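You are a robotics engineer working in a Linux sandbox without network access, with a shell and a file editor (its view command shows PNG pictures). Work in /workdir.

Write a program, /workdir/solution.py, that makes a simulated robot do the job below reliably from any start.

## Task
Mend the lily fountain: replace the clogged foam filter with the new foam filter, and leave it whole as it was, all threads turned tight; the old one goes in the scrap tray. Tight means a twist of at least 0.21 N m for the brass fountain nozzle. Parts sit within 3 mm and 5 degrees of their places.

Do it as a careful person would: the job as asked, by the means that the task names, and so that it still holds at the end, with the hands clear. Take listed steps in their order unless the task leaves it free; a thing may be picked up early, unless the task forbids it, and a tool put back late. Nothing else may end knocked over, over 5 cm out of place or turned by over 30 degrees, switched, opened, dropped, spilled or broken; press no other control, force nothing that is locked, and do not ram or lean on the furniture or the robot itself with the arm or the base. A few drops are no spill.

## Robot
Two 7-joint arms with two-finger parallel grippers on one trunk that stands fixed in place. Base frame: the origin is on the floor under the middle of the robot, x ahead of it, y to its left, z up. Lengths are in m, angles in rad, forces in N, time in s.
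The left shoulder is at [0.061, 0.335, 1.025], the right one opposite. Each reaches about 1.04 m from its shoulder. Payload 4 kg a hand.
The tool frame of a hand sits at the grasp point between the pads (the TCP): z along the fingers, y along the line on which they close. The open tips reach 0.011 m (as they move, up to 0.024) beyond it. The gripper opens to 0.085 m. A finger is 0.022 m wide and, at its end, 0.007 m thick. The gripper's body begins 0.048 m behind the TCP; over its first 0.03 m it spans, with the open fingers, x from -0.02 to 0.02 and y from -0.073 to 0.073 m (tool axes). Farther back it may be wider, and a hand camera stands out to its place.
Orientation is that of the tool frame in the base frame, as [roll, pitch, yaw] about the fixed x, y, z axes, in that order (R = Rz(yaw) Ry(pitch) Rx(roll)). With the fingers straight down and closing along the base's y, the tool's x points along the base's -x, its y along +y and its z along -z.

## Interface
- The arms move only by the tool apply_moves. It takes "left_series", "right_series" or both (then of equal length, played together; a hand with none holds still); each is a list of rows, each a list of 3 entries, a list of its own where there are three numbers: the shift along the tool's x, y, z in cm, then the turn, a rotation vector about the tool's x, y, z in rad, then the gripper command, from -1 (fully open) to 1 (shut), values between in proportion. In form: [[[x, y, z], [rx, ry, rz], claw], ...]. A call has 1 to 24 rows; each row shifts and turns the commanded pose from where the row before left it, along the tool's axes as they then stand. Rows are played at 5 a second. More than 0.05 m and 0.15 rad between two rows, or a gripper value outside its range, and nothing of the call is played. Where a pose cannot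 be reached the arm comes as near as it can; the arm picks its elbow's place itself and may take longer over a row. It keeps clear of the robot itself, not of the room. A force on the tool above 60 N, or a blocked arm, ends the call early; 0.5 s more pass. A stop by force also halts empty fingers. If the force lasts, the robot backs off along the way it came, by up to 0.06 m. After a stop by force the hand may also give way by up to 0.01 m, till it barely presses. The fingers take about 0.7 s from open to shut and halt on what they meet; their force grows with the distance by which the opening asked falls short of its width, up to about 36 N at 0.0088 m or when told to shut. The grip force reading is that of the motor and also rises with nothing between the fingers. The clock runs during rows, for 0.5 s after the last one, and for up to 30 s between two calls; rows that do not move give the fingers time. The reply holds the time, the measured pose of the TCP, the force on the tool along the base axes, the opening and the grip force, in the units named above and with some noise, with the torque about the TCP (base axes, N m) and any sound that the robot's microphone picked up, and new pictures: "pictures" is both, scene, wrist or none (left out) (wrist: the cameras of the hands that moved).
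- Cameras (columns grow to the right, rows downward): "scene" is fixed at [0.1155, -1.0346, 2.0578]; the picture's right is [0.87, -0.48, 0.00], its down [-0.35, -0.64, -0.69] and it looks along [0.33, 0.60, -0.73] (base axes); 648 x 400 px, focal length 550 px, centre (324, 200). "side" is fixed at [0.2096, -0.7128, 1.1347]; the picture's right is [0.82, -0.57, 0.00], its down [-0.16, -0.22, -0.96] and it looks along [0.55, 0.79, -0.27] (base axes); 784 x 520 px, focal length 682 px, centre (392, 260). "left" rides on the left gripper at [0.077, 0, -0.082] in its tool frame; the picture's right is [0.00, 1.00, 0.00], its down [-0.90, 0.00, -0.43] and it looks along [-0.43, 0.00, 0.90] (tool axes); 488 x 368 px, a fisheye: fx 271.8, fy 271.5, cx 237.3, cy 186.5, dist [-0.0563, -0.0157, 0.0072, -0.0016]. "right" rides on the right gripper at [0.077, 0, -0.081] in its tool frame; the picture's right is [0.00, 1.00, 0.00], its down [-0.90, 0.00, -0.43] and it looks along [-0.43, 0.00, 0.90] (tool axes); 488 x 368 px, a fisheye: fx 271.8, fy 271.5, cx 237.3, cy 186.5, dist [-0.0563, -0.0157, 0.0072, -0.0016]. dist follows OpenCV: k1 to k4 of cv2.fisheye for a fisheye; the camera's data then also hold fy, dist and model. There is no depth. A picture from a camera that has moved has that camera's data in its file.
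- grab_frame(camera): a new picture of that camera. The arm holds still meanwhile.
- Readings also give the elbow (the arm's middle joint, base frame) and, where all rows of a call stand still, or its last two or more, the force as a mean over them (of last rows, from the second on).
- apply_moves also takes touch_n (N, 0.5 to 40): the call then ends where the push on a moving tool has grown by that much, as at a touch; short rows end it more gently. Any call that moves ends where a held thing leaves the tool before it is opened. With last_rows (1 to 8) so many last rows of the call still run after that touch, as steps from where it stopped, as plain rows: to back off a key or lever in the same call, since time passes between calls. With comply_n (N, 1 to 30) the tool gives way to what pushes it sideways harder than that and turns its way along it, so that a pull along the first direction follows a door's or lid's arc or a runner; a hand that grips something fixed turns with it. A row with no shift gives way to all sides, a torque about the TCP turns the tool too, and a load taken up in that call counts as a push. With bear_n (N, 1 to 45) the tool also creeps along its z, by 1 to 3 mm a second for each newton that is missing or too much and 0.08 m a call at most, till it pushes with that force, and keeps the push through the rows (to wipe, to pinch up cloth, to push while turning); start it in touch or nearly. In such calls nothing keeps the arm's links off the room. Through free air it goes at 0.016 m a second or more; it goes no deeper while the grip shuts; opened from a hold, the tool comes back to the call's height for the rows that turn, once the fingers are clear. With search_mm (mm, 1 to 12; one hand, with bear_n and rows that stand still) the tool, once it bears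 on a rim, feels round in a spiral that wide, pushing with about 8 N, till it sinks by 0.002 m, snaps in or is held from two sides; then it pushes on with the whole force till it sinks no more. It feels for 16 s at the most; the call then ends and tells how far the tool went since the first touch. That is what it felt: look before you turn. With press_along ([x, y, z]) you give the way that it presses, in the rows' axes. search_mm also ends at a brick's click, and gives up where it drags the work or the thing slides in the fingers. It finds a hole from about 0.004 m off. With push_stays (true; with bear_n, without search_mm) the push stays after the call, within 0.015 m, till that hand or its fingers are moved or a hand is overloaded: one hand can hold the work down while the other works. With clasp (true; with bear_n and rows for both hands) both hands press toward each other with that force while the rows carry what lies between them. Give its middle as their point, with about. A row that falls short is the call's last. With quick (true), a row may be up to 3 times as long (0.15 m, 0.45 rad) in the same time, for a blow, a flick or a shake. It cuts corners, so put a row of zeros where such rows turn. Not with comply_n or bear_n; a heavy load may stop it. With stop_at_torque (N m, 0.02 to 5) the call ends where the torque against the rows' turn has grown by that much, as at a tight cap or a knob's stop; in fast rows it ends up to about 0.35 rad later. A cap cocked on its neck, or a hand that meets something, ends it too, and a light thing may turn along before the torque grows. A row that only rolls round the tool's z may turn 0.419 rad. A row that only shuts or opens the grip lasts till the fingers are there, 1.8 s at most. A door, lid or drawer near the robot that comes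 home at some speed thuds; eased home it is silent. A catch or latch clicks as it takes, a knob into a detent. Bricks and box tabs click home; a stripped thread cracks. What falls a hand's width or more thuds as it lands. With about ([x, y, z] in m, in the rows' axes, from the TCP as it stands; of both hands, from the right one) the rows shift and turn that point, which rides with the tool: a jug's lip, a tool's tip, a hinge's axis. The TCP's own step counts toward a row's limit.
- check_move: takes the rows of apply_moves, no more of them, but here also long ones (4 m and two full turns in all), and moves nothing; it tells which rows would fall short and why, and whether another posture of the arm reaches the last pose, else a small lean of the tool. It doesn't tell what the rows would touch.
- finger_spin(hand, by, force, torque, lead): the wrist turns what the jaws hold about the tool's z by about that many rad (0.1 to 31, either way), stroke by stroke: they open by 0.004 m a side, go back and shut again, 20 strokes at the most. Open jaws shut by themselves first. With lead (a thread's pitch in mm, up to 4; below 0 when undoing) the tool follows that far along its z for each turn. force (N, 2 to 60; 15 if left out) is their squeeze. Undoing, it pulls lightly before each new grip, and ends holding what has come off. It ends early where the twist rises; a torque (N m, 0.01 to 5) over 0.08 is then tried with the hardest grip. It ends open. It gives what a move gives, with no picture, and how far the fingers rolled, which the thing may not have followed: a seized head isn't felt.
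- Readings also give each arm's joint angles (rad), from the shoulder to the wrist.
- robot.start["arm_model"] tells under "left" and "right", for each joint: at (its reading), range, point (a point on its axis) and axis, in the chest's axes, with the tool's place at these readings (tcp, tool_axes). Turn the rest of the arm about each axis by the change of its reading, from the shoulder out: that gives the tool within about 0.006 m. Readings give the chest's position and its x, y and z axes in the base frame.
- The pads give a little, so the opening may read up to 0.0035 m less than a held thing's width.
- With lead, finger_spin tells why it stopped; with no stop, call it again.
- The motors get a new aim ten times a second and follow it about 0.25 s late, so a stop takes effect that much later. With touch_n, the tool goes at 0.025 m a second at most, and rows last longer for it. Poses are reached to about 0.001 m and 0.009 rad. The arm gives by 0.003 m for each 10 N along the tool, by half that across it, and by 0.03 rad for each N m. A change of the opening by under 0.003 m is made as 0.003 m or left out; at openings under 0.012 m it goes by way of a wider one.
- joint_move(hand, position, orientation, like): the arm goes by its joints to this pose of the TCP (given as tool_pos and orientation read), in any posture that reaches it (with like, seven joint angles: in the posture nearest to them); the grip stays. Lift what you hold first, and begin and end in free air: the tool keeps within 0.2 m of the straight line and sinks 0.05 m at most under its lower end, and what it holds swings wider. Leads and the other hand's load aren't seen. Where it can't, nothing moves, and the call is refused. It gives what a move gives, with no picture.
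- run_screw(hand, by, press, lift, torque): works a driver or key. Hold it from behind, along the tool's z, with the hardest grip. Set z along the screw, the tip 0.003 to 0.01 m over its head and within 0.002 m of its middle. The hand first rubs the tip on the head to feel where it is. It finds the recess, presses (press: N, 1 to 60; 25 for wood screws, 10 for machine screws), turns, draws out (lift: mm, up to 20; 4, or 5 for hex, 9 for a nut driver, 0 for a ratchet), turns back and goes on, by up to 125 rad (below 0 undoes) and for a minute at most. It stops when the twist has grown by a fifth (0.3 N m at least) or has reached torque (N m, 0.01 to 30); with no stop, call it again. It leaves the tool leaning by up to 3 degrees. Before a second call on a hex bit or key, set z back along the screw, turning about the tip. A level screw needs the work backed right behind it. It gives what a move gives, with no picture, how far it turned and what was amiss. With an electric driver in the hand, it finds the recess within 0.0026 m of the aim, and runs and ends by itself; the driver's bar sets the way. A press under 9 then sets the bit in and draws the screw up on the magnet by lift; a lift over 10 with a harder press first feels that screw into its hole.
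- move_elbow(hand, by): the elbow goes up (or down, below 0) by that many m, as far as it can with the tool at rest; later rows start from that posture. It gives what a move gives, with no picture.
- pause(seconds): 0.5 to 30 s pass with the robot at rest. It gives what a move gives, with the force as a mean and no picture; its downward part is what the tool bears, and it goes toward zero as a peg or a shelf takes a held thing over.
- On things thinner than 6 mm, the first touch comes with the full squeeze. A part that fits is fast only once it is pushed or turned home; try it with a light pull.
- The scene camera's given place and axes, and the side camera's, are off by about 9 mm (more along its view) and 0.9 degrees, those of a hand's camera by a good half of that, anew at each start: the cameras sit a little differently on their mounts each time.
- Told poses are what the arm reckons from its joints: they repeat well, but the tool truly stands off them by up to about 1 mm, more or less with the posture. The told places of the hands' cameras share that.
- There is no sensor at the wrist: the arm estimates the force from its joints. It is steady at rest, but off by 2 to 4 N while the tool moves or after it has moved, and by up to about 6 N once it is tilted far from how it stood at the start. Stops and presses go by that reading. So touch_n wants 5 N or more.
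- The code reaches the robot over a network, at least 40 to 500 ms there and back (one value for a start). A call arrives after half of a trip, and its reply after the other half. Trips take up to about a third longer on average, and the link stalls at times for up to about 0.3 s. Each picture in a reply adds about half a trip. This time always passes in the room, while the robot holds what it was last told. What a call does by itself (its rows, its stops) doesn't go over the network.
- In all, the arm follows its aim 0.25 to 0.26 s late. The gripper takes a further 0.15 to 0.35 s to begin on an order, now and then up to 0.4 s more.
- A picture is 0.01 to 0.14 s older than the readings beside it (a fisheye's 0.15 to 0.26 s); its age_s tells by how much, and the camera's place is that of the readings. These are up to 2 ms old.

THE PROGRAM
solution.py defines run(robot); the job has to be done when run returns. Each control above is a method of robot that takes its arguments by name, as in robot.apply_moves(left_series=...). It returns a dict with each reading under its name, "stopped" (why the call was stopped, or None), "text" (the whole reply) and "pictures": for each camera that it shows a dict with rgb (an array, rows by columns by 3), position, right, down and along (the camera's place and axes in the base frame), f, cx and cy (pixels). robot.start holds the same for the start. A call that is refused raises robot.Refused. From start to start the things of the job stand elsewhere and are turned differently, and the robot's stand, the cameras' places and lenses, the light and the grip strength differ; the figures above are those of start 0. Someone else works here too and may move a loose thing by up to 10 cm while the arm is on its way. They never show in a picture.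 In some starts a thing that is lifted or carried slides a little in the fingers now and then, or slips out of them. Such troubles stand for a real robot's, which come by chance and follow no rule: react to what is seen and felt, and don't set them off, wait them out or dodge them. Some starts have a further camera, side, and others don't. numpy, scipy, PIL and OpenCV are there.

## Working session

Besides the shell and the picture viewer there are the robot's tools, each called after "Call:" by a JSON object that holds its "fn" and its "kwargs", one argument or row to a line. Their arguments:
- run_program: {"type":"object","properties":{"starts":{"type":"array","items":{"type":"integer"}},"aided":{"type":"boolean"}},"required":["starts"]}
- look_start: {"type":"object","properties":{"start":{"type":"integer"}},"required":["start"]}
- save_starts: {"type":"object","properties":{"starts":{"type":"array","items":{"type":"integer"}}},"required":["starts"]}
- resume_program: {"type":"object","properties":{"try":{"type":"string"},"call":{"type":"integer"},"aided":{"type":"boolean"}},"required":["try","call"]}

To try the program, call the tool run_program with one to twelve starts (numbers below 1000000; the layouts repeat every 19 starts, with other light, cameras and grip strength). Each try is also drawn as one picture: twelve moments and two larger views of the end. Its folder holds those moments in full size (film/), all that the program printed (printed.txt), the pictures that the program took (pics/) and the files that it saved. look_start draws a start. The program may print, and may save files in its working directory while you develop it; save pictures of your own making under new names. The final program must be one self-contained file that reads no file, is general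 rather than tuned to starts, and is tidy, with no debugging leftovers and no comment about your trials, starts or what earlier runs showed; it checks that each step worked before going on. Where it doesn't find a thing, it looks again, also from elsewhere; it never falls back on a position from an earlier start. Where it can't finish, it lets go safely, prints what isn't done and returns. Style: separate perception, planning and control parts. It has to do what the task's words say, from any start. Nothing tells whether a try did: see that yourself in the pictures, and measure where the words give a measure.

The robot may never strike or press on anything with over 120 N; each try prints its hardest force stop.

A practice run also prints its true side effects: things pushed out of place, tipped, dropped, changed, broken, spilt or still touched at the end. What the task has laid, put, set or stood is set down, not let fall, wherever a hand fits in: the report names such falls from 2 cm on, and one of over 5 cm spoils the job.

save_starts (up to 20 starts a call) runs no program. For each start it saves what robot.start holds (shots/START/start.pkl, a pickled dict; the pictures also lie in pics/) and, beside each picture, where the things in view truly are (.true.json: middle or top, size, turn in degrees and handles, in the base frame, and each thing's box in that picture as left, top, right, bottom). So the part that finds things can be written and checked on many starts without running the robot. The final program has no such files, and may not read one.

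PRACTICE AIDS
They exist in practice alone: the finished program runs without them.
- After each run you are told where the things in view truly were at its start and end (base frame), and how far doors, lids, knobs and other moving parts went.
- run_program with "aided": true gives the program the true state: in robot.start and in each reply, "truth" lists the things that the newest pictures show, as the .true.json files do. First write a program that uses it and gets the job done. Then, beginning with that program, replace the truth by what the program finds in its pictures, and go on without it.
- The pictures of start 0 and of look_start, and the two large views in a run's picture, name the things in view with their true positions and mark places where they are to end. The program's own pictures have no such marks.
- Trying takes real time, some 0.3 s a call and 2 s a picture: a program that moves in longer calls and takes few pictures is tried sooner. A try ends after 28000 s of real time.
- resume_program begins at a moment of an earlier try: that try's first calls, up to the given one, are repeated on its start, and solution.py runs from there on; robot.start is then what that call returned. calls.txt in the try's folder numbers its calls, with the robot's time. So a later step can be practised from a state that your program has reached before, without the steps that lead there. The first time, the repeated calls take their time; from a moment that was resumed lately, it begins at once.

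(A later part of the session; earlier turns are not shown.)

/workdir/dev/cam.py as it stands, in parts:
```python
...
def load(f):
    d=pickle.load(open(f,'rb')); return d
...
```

Call:
{"fn": "run_program", "kwargs": {
  "starts": [381,382,383,384,385,386,387,388,389,390,391,392]
}}

```text
start 381: the program ran to its end; ended at 706 s after 356 calls; force stops 0; side effects: none; picture: runs/036_start381/film.png
truly, at the start (base frame, m): fountain basin middle [0.634, 0.161, 0.826], turned -126.0 degrees; new foam filter middle [0.676, 0.371, 0.752], turned 122.0 degrees; pump cover middle [0.634, 0.161, 0.785], turned -126.0 degrees; large lily dish middle [0.634, 0.161, 0.836], turned -126.0 degrees; small lily dish middle [0.634, 0.161, 0.879], turned -126.0 degrees; brass fountain nozzle middle [0.634, 0.161, 0.916], turned -126.0 degrees; scrap top [0.611, -0.083, 0.744], turned -106.0 degrees; scrap tray middle [0.611, -0.083, 0.751], turned -106.0 degrees
truly, at the end (base frame, m): fountain basin middle [0.634, 0.161, 0.826], turned -126.0 degrees; new foam filter middle [0.633, 0.161, 0.768], turned 104.0 degrees; pump cover middle [0.633, 0.16, 0.785], turned -124.0 degrees; large lily dish middle [0.634, 0.161, 0.836], turned -126.0 degrees; small lily dish middle [0.634, 0.161, 0.879], turned -124.0 degrees; brass fountain nozzle middle [0.634, 0.161, 0.916], turned 39.0 degrees; clogged foam filter middle [0.61, -0.083, 0.756], turned -146.0 degrees; scrap top [0.611, -0.083, 0.744], turned -106.0 degrees; scrap tray middle [0.611, -0.083, 0.751], turned -106.0 degrees
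The fountain is mended and the clogged filter is in the scrap tray.

start 382: the program ran to its end; ended at 754 s after 364 calls; force stops 0; side effects: none; picture: runs/036_start382/film.png
truly, at the start (base frame, m): fountain basin middle [0.732, 0.145, 0.826], turned -88.0 degrees; new foam filter middle [0.564, 0.367, 0.752], turned 5.0 degrees; pump cover middle [0.732, 0.145, 0.785], turned -88.0 degrees; large lily dish middle [0.732, 0.145, 0.836], turned -88.0 degrees; small lily dish middle [0.732, 0.145, 0.879], turned -88.0 degrees; brass fountain nozzle middle [0.732, 0.145, 0.916], turned -88.0 degrees; scrap top [0.738, -0.08, 0.744], turned -92.0 degrees; scrap tray middle [0.738, -0.08, 0.751], turned -92.0 degrees
truly, at the end (base frame, m): fountain basin middle [0.732, 0.145, 0.826], turned -88.0 degrees; new foam filter middle [0.732, 0.145, 0.768], turned -14.0 degrees; pump cover middle [0.732, 0.145, 0.785], turned -85.0 degrees; large lily dish middle [0.733, 0.145, 0.836], turned -43.0 degrees; small lily dish middle [0.733, 0.145, 0.879], turned -87.0 degrees; brass fountain nozzle middle [0.732, 0.145, 0.916], turned 24.0 degrees; clogged foam filter middle [0.738, -0.077, 0.756], turned -104.0 degrees; scrap top [0.738, -0.08, 0.744], turned -92.0 degrees
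The fountain is mended and the clogged filter is in the scrap tray.

start 383: the program ran to its end; ended at 664 s after 357 calls; force stops 0; side effects: none; picture: runs/036_start383/film.png
truly, at the start (base frame, m): fountain basin middle [0.712, 0.136, 0.826], turned -60.0 degrees; new foam filter middle [0.707, 0.409, 0.752], turned -63.0 degrees; pump cover middle [0.712, 0.136, 0.785], turned -60.0 degrees; large lily dish middle [0.712, 0.136, 0.836], turned -60.0 degrees; small lily dish middle [0.712, 0.136, 0.879], turned -60.0 degrees; brass fountain nozzle middle [0.712, 0.136, 0.916], turned -60.0 degrees; scrap top [0.794, -0.12, 0.744], turned -127.0 degrees
truly, at the end (base frame, m): fountain basin middle [0.712, 0.135, 0.826], turned -60.0 degrees; new foam filter middle [0.712, 0.135, 0.768], turned -90.0 degrees; pump cover middle [0.713, 0.136, 0.785], turned -62.0 degrees; large lily dish middle [0.712, 0.135, 0.836], turned -60.0 degrees; small lily dish middle [0.711, 0.135, 0.879], turned -61.0 degrees; brass fountain nozzle middle [0.712, 0.135, 0.916], turned -37.0 degrees; clogged foam filter middle [0.796, -0.122, 0.756], turned -79.0 degrees; scrap top [0.794, -0.12, 0.744], turned -127.0 degrees
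The fountain is mended and the clogged filter is in the scrap tray.

start 384: the program ran to its end; ended at 586 s after 360 calls; force stops 0; side effects: none; picture: runs/036_start384/film.png
truly, at the start (base frame, m): fountain basin middle [0.579, 0.007, 0.826], turned -86.0 degrees; new foam filter middle [0.464, 0.182, 0.752], turned -88.0 degrees; pump cover middle [0.579, 0.007, 0.785], turned -86.0 degrees; large lily dish middle [0.579, 0.007, 0.836], turned -86.0 degrees; small lily dish middle [0.579, 0.007, 0.879], turned -86.0 degrees; brass fountain nozzle middle [0.579, 0.007, 0.916], turned -86.0 degrees; scrap top [0.576, -0.212, 0.744], turned -92.0 degrees; scrap tray middle [0.576, -0.212, 0.751], turned -92.0 degrees
truly, at the end (base frame, m): fountain basin middle [0.579, 0.007, 0.826], turned -86.0 degrees; new foam filter middle [0.579, 0.007, 0.768], turned -112.0 degrees; pump cover middle [0.579, 0.007, 0.785], turned -80.0 degrees; large lily dish middle [0.579, 0.007, 0.836], turned -85.0 degrees; small lily dish middle [0.579, 0.007, 0.879], turned -85.0 degrees; brass fountain nozzle middle [0.579, 0.007, 0.916], turned 110.0 degrees; clogged foam filter middle [0.577, -0.214, 0.756], turned -100.0 degrees; scrap top [0.576, -0.212, 0.744], turned -92.0 degrees
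The fountain is mended and the clogged filter is in the scrap tray.

start 385: the program ran to its end; ended at 767 s after 415 calls; force stops 0; side effects: none; picture: runs/036_start385/film.png
truly, at the start (base frame, m): fountain basin middle [0.562, 0.024, 0.826], turned -127.0 degrees; new foam filter middle [0.563, 0.263, 0.752], turned -62.0 degrees; pump cover middle [0.562, 0.024, 0.785], turned -127.0 degrees; large lily dish middle [0.562, 0.024, 0.836], turned -127.0 degrees; small lily dish middle [0.562, 0.024, 0.879], turned -127.0 degrees; brass fountain nozzle middle [0.562, 0.024, 0.916], turned -127.0 degrees; scrap top [0.661, -0.262, 0.744], turned -81.0 degrees; scrap tray middle [0.661, -0.262, 0.751], turned -81.0 degrees
truly, at the end (base frame, m): fountain basin middle [0.561, 0.024, 0.826], turned -127.0 degrees; new foam filter middle [0.561, 0.024, 0.768], turned -83.0 degrees; pump cover middle [0.561, 0.023, 0.785], turned -127.0 degrees; large lily dish middle [0.561, 0.024, 0.836], turned -127.0 degrees; small lily dish middle [0.562, 0.023, 0.879], turned -129.0 degrees; brass fountain nozzle middle [0.561, 0.024, 0.916], turned 41.0 degrees; clogged foam filter middle [0.656, -0.266, 0.756], turned -141.0 degrees; scrap top [0.661, -0.262, 0.744], turned -81.0 degrees
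The fountain is mended and the clogged filter is in the scrap tray.

start 386: the program ran to its end; ended at 579 s after 358 calls; force stops 0; side effects: none; picture: runs/036_start386/film.png
truly, at the start (base frame, m): fountain basin middle [0.719, 0.105, 0.826], turned -90.0 degrees; new foam filter middle [0.691, 0.277, 0.752], turned -129.0 degrees; pump cover middle [0.719, 0.105, 0.785], turned -90.0 degrees; large lily dish middle [0.719, 0.105, 0.836], turned -90.0 degrees; small lily dish middle [0.719, 0.105, 0.879], turned -90.0 degrees; brass fountain nozzle middle [0.719, 0.105, 0.916], turned -90.0 degrees; scrap top [0.611, -0.104, 0.744], turned -75.0 degrees; scrap tray middle [0.611, -0.104, 0.751], turned -75.0 degrees
truly, at the end (base frame, m): fountain basin middle [0.719, 0.104, 0.826], turned -90.0 degrees; new foam filter middle [0.718, 0.104, 0.768], turned -129.0 degrees; pump cover middle [0.718, 0.104, 0.785], turned -90.0 degrees; large lily dish middle [0.719, 0.104, 0.836], turned -90.0 degrees; small lily dish middle [0.718, 0.105, 0.879], turned -90.0 degrees; brass fountain nozzle middle [0.719, 0.104, 0.916], turned 26.0 degrees; clogged foam filter middle [0.61, -0.105, 0.756], turned -110.0 degrees; scrap top [0.611, -0.104, 0.744], turned -75.0 degrees; scrap tray middle [0.611, -0.104, 0.751], turned -75.0 degrees
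The fountain is mended and the clogged filter is in the scrap tray.

start 387: the program ran to its end; ended at 1087 s after 522 calls; force stops 0; side effects: none; picture: runs/036_start387/film.png
truly, at the start (base frame, m): fountain basin middle [0.581, 0.164, 0.826], turned -98.0 degrees; new foam filter middle [0.631, 0.357, 0.752], turned -43.0 degrees; pump cover middle [0.581, 0.164, 0.785], turned -98.0 degrees; large lily dish middle [0.581, 0.164, 0.836], turned -98.0 degrees; small lily dish middle [0.581, 0.164, 0.879], turned -98.0 degrees; brass fountain nozzle middle [0.581, 0.164, 0.916], turned -98.0 degrees; scrap top [0.562, -0.159, 0.744], turned -88.0 degrees; scrap tray middle [0.562, -0.159, 0.751], turned -88.0 degrees
truly, at the end (base frame, m): fountain basin middle [0.581, 0.163, 0.826], turned -98.0 degrees; pump cover middle [0.58, 0.164, 0.785], turned -109.0 degrees; large lily dish middle [0.581, 0.164, 0.836], turned -97.0 degrees; small lily dish middle [0.58, 0.164, 0.879], turned -98.0 degrees; brass fountain nozzle middle [0.581, 0.163, 0.916], turned 57.0 degrees; clogged foam filter middle [0.562, -0.162, 0.756], turned 146.0 degrees; scrap top [0.562, -0.159, 0.744], turned -88.0 degrees
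The clogged filter has slipped out of the fingers.
The pump cover has slipped out of the fingers.
The fountain is mended and the clogged filter is in the scrap tray.

start 388: the program ran to its end; ended at 555 s after 366 calls; force stops 0; side effects: none; picture: runs/036_start388/film.png
truly, at the start (base frame, m): fountain basin middle [0.535, 0.113, 0.826], turned -80.0 degrees; new foam filter middle [0.592, 0.412, 0.752], turned -14.0 degrees; pump cover middle [0.535, 0.113, 0.785], turned -80.0 degrees; large lily dish middle [0.535, 0.113, 0.836], turned -80.0 degrees; small lily dish middle [0.535, 0.113, 0.879], turned -80.0 degrees; brass fountain nozzle middle [0.535, 0.113, 0.916], turned -80.0 degrees; scrap top [0.502, -0.114, 0.744], turned -80.0 degrees; scrap tray middle [0.502, -0.114, 0.751], turned -80.0 degrees
truly, at the end (base frame, m): fountain basin middle [0.535, 0.114, 0.826], turned -80.0 degrees; new foam filter middle [0.534, 0.114, 0.768], turned -45.0 degrees; pump cover middle [0.534, 0.114, 0.785], turned -79.0 degrees; large lily dish middle [0.534, 0.114, 0.836], turned -79.0 degrees; small lily dish middle [0.535, 0.113, 0.879], turned -81.0 degrees; brass fountain nozzle middle [0.535, 0.114, 0.916], turned -25.0 degrees; clogged foam filter middle [0.509, -0.111, 0.756], turned -99.0 degrees; scrap top [0.502, -0.114, 0.744], turned -80.0 degrees; scrap tray middle [0.502, -0.114, 0.751], turned -80.0 degrees
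The fountain is mended and the clogged filter is in the scrap tray.

start 389: the program ran to its end; ended at 697 s after 416 calls; force stops 0; side effects: none; picture: runs/036_start389/film.png
truly, at the start (base frame, m): fountain basin middle [0.692, 0.1, 0.826], turned -71.0 degrees; new foam filter middle [0.583, 0.311, 0.752], turned 49.0 degrees; pump cover middle [0.692, 0.1, 0.785], turned -71.0 degrees; large lily dish middle [0.692, 0.1, 0.836], turned -71.0 degrees; small lily dish middle [0.692, 0.1, 0.879], turned -71.0 degrees; brass fountain nozzle middle [0.692, 0.1, 0.916], turned -71.0 degrees; scrap top [0.723, -0.137, 0.744], turned -87.0 degrees; scrap tray middle [0.723, -0.137, 0.751], turned -87.0 degrees
truly, at the end (base frame, m): fountain basin middle [0.693, 0.101, 0.826], turned -71.0 degrees; new foam filter middle [0.692, 0.101, 0.768], turned 26.0 degrees; pump cover middle [0.693, 0.101, 0.785], turned -67.0 degrees; large lily dish middle [0.693, 0.101, 0.836], turned -71.0 degrees; small lily dish middle [0.692, 0.101, 0.879], turned -74.0 degrees; brass fountain nozzle middle [0.693, 0.101, 0.916], turned -50.0 degrees; clogged foam filter middle [0.719, -0.137, 0.756], turned -86.0 degrees; scrap top [0.723, -0.137, 0.744], turned -87.0 degrees
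The pump cover has slipped out of the fingers.
The fountain is mended and the clogged filter is in the scrap tray.

start 390: the program ran to its end; ended at 584 s after 385 calls; force stops 0; side effects: none; picture: runs/036_start390/film.png
truly, at the start (base frame, m): fountain basin middle [0.655, 0.171, 0.826], turned -102.0 degrees; new foam filter middle [0.664, 0.346, 0.752], turned 112.0 degrees; pump cover middle [0.655, 0.171, 0.785], turned -102.0 degrees; large lily dish middle [0.655, 0.171, 0.836], turned -102.0 degrees; small lily dish middle [0.655, 0.171, 0.879], turned -102.0 degrees; brass fountain nozzle middle [0.655, 0.171, 0.916], turned -102.0 degrees; scrap top [0.545, -0.106, 0.744], turned -103.0 degrees; scrap tray middle [0.545, -0.106, 0.751], turned -103.0 degrees
truly, at the end (base frame, m): fountain basin middle [0.655, 0.171, 0.826], turned -102.0 degrees; new foam filter middle [0.655, 0.171, 0.768], turned 93.0 degrees; pump cover middle [0.654, 0.17, 0.785], turned -102.0 degrees; large lily dish middle [0.655, 0.171, 0.836], turned -101.0 degrees; small lily dish middle [0.655, 0.171, 0.879], turned -101.0 degrees; brass fountain nozzle middle [0.655, 0.171, 0.916], turned 90.0 degrees; clogged foam filter middle [0.546, -0.103, 0.756], turned -128.0 degrees; scrap top [0.545, -0.106, 0.744], turned -103.0 degrees; scrap tray middle [0.545, -0.106, 0.751], turned -103.0 degrees
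The fountain is mended and the clogged filter is in the scrap tray.

start 391: the program ran to its end; ended at 759 s after 444 calls; force stops 0; side effects: none; picture: runs/036_start391/film.png
truly, at the start (base frame, m): fountain basin middle [0.582, 0.135, 0.826], turned -37.0 degrees; new foam filter middle [0.618, 0.365, 0.752], turned 109.0 degrees; pump cover middle [0.582, 0.135, 0.785], turned -37.0 degrees; large lily dish middle [0.582, 0.135, 0.836], turned -37.0 degrees; small lily dish middle [0.582, 0.135, 0.879], turned -37.0 degrees; brass fountain nozzle middle [0.582, 0.135, 0.916], turned -37.0 degrees; scrap top [0.652, -0.115, 0.744], turned -104.0 degrees; scrap tray middle [0.652, -0.115, 0.751], turned -104.0 degrees
truly, at the end (base frame, m): fountain basin middle [0.582, 0.135, 0.826], turned -38.0 degrees; new foam filter middle [0.583, 0.135, 0.768], turned 81.0 degrees; pump cover middle [0.581, 0.135, 0.785], turned -33.0 degrees; large lily dish middle [0.582, 0.135, 0.836], turned -38.0 degrees; small lily dish middle [0.582, 0.135, 0.879], turned -38.0 degrees; brass fountain nozzle middle [0.582, 0.135, 0.916], turned 78.0 degrees; clogged foam filter middle [0.651, -0.115, 0.756], turned -54.0 degrees; scrap top [0.652, -0.115, 0.744], turned -104.0 degrees
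The fountain is mended and the clogged filter is in the scrap tray.

start 392: the program ran to its end; ended at 653 s after 383 calls; force stops 0; side effects: none; picture: runs/036_start392/film.png
truly, at the start (base frame, m): fountain basin middle [0.58, 0.153, 0.826], turned -104.0 degrees; new foam filter middle [0.473, 0.38, 0.752], turned 167.0 degrees; pump cover middle [0.58, 0.153, 0.785], turned -104.0 degrees; large lily dish middle [0.58, 0.153, 0.836], turned -104.0 degrees; small lily dish middle [0.58, 0.153, 0.879], turned -104.0 degrees; brass fountain nozzle middle [0.58, 0.153, 0.916], turned -104.0 degrees; scrap top [0.561, -0.118, 0.744], turned -94.0 degrees; scrap tray middle [0.561, -0.118, 0.751], turned -94.0 degrees
truly, at the end (base frame, m): fountain basin middle [0.58, 0.153, 0.826], turned -104.0 degrees; new foam filter middle [0.579, 0.153, 0.768], turned 111.0 degrees; pump cover middle [0.58, 0.153, 0.785], turned -102.0 degrees; large lily dish middle [0.58, 0.153, 0.836], turned -104.0 degrees; small lily dish middle [0.581, 0.153, 0.879], turned -104.0 degrees; brass fountain nozzle middle [0.58, 0.153, 0.916], turned 20.0 degrees; clogged foam filter middle [0.563, -0.118, 0.756], turned -127.0 degrees; scrap top [0.561, -0.118, 0.744], turned -94.0 degrees; scrap tray middle [0.561, -0.118, 0.751], turned -94.0 degrees
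The fountain is mended and the clogged filter is in the scrap tray.
```

```bash
cd /workdir; cmp solution.py good_final.py && echo same; ls runs/036_start387/film; ls runs/036_start387/pics | wc -l; ls runs/036_start387/pics | tail -30 | tr '\n' ' '; echo; cat src/01_models.py | sed -n 1,140p
```

```text
same
00_0s.png
01_51s.png
02_92s.png
03_125s.png
04_179s.png
05_256s.png
06_364s.png
07_505s.png
08_695s.png
09_816s.png
10_973s.png
11_1087s.png
226
500_left.json 500_left.png 504_left.json 504_left.png 508_left.json 508_left.png 512_left.json 512_left.png 515_left.json 515_left.png 521_left.json 521_left.png 525_left.json 525_left.png 532_left.json 532_left.png 535_left.json 535_left.png 542_left.json 542_left.png 545_left.json 545_left.png 553_left.json 553_left.png 556_left.json 556_left.png 569_left.json 569_left.png 572_left.json 572_left.png 

# ------------------------------------------------------------------------------------- models

class Shape:
    """A round body made of convex pieces, each given by its rings.

    A ring is (radius, height) in mm; a third figure is the depth of the eight lobes of a rim.
    A hollow body also has the rings of its upper face, from the axis outward. The mouths are
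    the heights at which a dark bore shows from below and from above.
    """
    STEPS = 64

    def __init__(self, colour, *pieces, hollow=None, mouths=None):
        angles = np.linspace(0, 2 * math.pi, self.STEPS, endpoint=False)

        def ring(radius, height, lobes=0.0):
            radii = radius + lobes * np.cos(8 * angles)
            return np.c_[radii * np.cos(angles), radii * np.sin(angles), np.full(self.STEPS, height)] / 1000

        self.colour = colour
        self.hollow = None if hollow is None else np.array(hollow).T / 1000
        self.mouths = None if mouths is None else np.array(mouths) / 1000
        self.pieces = [np.vstack([ring(*r) for r in piece]) for piece in pieces]
        self.points = np.vstack(self.pieces)
        self.height = self.points[:, 2].max()
        self.radius = np.hypot(*self.points[:, :2].T).max()
        widest = max(self.pieces, key=lambda piece: piece[:, 0].max())
        self.bulk = (widest[:, 2].min() + widest[:, 2].max()) / 2    # the height about which most of it lies
        self.lobed = any(len(r) > 2 for piece in pieces for r in piece)

    def squashed(self, width):
        """The shape pressed to this width along its y."""
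        shape = copy.copy(self)
        shape.pieces = [piece * (1, min(width / 2 / self.radius, 1), 1) for piece in self.pieces]
        return shape


@dataclass(frozen=True, eq=False)
class Part:
    """A part and the way it is held. Held in another way, it still equals itself."""
    name: str
    shape: Shape
    seat: float            # height of its foot over the table when it sits on the fountain
    hold: float            # height on its axis at which the pads take it
    width: float           # its diameter there
    opening: float         # of the fingers that come to take it
    squeeze: float         # the opening asked for to hold it
    tilt: float = 0.75     # the hand leans this much, so that the pipe passes in front of its body
    depth: float = 0.0073  # how far beyond the TCP the pads hold it
    soft: bool = False

    def __eq__(self, other):
        return isinstance(other, Part) and self.name == other.name

    def __hash__(self):
        return hash(self.name)


BASIN = Shape("teal", [(78, 0), (87.6, 15), (94.6, 30), (101.1, 43.1), (100.3, 45)],    # with the pump's core and the pipe
              hollow=[(5, 171), (6, 45), (17, 45), (18, 16), (35, 16), (36, 8), (78, 8), (81, 25), (90, 30), (91, 45), (102, 45)])
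OLD = Part("clogged filter", Shape("brown", [(28, 0), (28, 24)]), 0.016, 0.0197, 0.056, 0.070, 0.048, soft=True)
NEW = Part("new filter", Shape("blue", [(28, 0), (28, 24)]), 0.016, 0.0197, 0.056, 0.070, 0.046, soft=True)
COVER = Part("pump cover", Shape("grey", [(35.2, 0), (35.2, 35), (34.9, 35.8)], [(15.9, 36), (15.9, 57.6)], mouths=(33, 57.6)),
             0.016, 0.0567, 0.032, 0.054, 0.020)
LARGE = Part("large dish", Shape("green", [(22, 0), (68, 18.9, 2.4), (66.1, 20.8, 2.4)], [(13.9, 10), (13.9, 44.6)],
                                 hollow=[(14, 45), (15, 10), (35, 10), (64, 21), (70, 21)]), 0.074, 0.0386, 0.028, 0.050, 0.015)
SMALL = Part("small dish", Shape("pink", [(23, 0), (23, 6)], [(23, 6), (46, 19.1, 1.5), (44.2, 20.9, 1.5)], [(14, 10), (14, 39.9)],
                                 hollow=[(14, 40), (15, 10), (24, 10), (43, 21), (47, 21)]), 0.119, 0.0346, 0.028, 0.050, 0.015)
NOZZLE = Part("nozzle", Shape("brass", [(13.4, 0), (13.5, 16.7), (10.2, 22), (6.8, 28), (3.3, 34)]),
              0.159, 0.0095, 0.027, 0.049, 0.0, tilt=0.0, depth=0.015)
FOUND = (OLD, COVER, LARGE, SMALL, NOZZLE)    # on the pipe from the bottom up
MENDED = (NEW, COVER, LARGE, SMALL, NOZZLE)
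KEEP_TURN = (COVER, LARGE, SMALL)             # these go back turned about the pipe as they were
WAYS = {part: [part] for part in (NEW, *FOUND)}    # to hold each part, the usual one first
WAYS[COVER].append(replace(COVER, hold=0.018, width=0.070, opening=0.085, squeeze=0.063))    # by its drum

PIPE_TOP, CORE_TOP = 0.171, 0.045
THREAD_PITCH = 0.00125
TRAY = (0.13, 0.10, 0.022)
TRAY_FLOOR, TRAY_RADIUS = 0.004, math.hypot(*TRAY[:2]) / 2

SHOULDER = np.array([0.061, 0.335, 1.025])    # of the left arm, which does the work
UPPER_ARM, FOREARM, WRIST_TO_TCP = 0.4208, 0.3143, 0.31
FULL_OPENING = 0.085
CAMERA = np.array([0.077, 0, -0.082])         # in the tool frame
HAND_BODY = np.array([                        # boxes in the tool frame: palm, wrist and camera
    [(-0.022, -0.042, -0.13), (0.022, 0.042, -0.048)],
    [(-0.055, -0.040, -0.115), (0.045, 0.040, -0.077)],
    [(-0.045, -0.045, -0.21), (0.082, 0.045, -0.133)],
    [(0.040, -0.022, -0.133), (0.080, 0.022, -0.085)],
    [(0.075, -0.022, -0.102), (0.097, 0.022, -0.078)]])


def finger_boxes(width):
    """Boxes in the tool frame that hold the pads and their links at this opening."""
    half, tip = width / 2, 0.024 - 0.013 * (width / FULL_OPENING) ** 2
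    one_side = ((0.011, half, half + 0.008, tip - 0.038, tip),
                (0.011, half, half + 0.018, tip - 0.045, tip - 0.022),
                (0.014, half + 0.002, half + 0.031, tip - 0.060, tip - 0.038),
                (0.020, 0.012, max(0.062, half + 0.031), -0.09, tip - 0.055))
    return np.array([[(-x, side * y0, z0), (x, side * y1, z1)] for side in (-1, 1) for x, y0, y1, z0, z1 in one_side])


@dataclass(frozen=True)
class Hand:
    """A pose of the hand whose fingers close along a level line.

    The fingers point straight down at tilt 0 and lean toward the azimuth as the tilt grows; the
    camera is then underneath. The azimuth isn't wrapped, so it also tells how the wrist is wound.
    """
    p: np.ndarray
    azimuth: float
    tilt: float

    @cached_property
    def pose(self):
        return Pose(self.p, rot(self.azimuth * UP) @ rot([0, -self.tilt, 0]) @ np.diag([-1.0, 1.0, -1.0]))

    def moved(self, shift):
        return replace(self, p=self.p + shift)

    def toward(self, other, share):
        return Hand(self.p + share * (other.p - self.p), self.azimuth + share * (other.azimuth - self.azimuth),
                    self.tilt + share * (other.tilt - self.tilt))


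def outward(point):
    """The azimuth from the shoulder to a point."""
    return bearing(point - SHOULDER)
```

View /workdir/runs/036_start387/film.png

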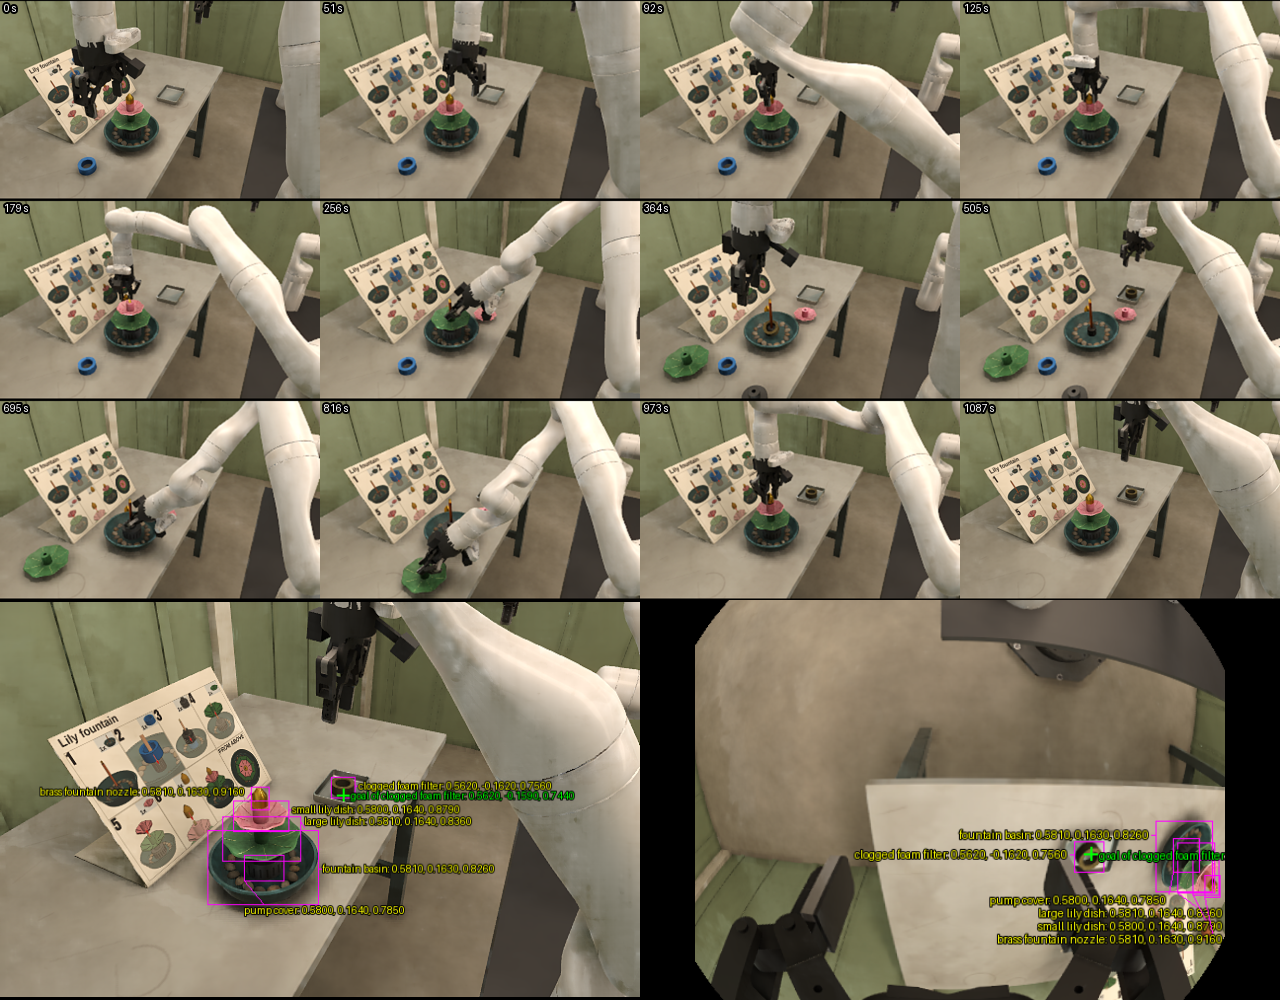

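View /workdir/runs/036_start382/film.png

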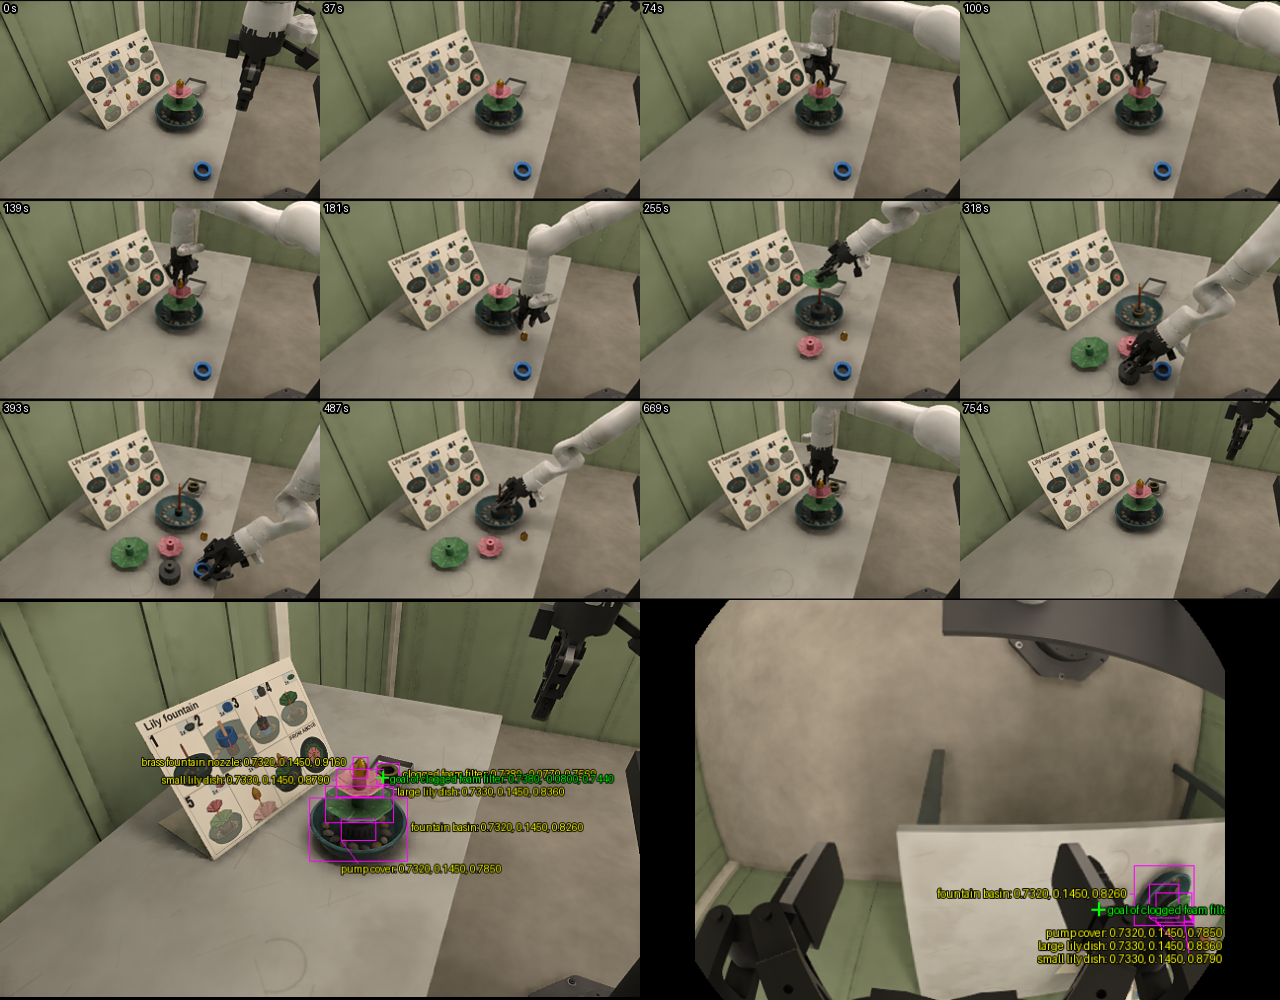

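```bash
cd /workdir; python3 - <<'E'
import glob, json, numpy as np, cv2, os
fs=sorted(glob.glob('runs/036_start387/pics/*_left.png'), key=lambda f:int(os.path.basename(f).split('_')[0]))
sel=[]
for f in fs:
    im=cv2.imread(f); j=json.load(open(f[:-4]+'.json'))
    hsv=cv2.cvtColor(im,cv2.COLOR_BGR2HSV)
    blue=((hsv[...,0]>100)&(hsv[...,0]<118)&(hsv[...,1]>150)&(hsv[...,2]>70)).sum()
    n=int(os.path.basename(f).split('_')[0])
    p=np.array(j['position'])
    if 230<n<400: print(n, blue, np.round(p,2), end=' | ')
E
```

```text
234 0 [0.58 0.18 1.07] | 237 275 [0.57 0.43 0.93] | 243 287 [0.56 0.43 0.93] | 248 333 [0.54 0.41 0.91] | 252 405 [0.54 0.41 0.85] | 256 662 [0.54 0.41 0.86] | 261 1 [ 0.49 -0.13  1.  ] | 263 1 [ 0.49 -0.13  1.  ] | 266 0 [ 0.49 -0.14  0.91] | 272 0 [ 0.49 -0.14  0.91] | 275 1 [ 0.49 -0.14  1.  ] | 281 2172 [0.53 0.3  0.83] | 285 2109 [0.53 0.3  0.77] | 289 4496 [0.53 0.3  0.79] | 293 6153 [0.47 0.15 0.95] | 303 1951 [0.47 0.15 0.85] | 308 0 [0.41 0.33 0.87] | 312 0 [0.41 0.33 0.81] | 316 0 [0.41 0.33 0.82] | 321 69 [0.42 0.34 1.15] | 324 29 [0.4  0.12 1.16] | 328 59 [ 0.36 -0.11  1.15] | 331 223 [0.44 0.41 0.98] | 334 134 [0.54 0.24 0.97] | 337 205 [0.55 0.36 1.01] | 342 192 [0.63 0.34 1.  ] | 346 0 [0.45 0.31 0.87] | 350 0 [0.45 0.31 0.81] | 354 0 [0.45 0.31 0.82] | 358 7 [0.47 0.19 0.98] | 374 0 [0.47 0.15 0.89] | 378 0 [0.66 0.34 0.85] | 382 0 [0.66 0.34 0.79] | 386 0 [0.66 0.34 0.81] | 389 0 [0.66 0.34 0.87] | 396 0 [0.66 0.34 0.87] | 
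```

```bash
cd /workdir; python3 - <<'E'
import cv2, numpy as np
ims=[]
for n in (293,303,324,337,358,374):
    im=cv2.imread(f'runs/036_start387/pics/{n}_left.png'); cv2.putText(im,str(n),(10,30),0,1,(0,255,255),2); ims.append(im)
cv2.imwrite('/tmp/v387.png', np.vstack([np.hstack(ims[:3]),np.hstack(ims[3:])]))
E
```

```text
(no output)
```

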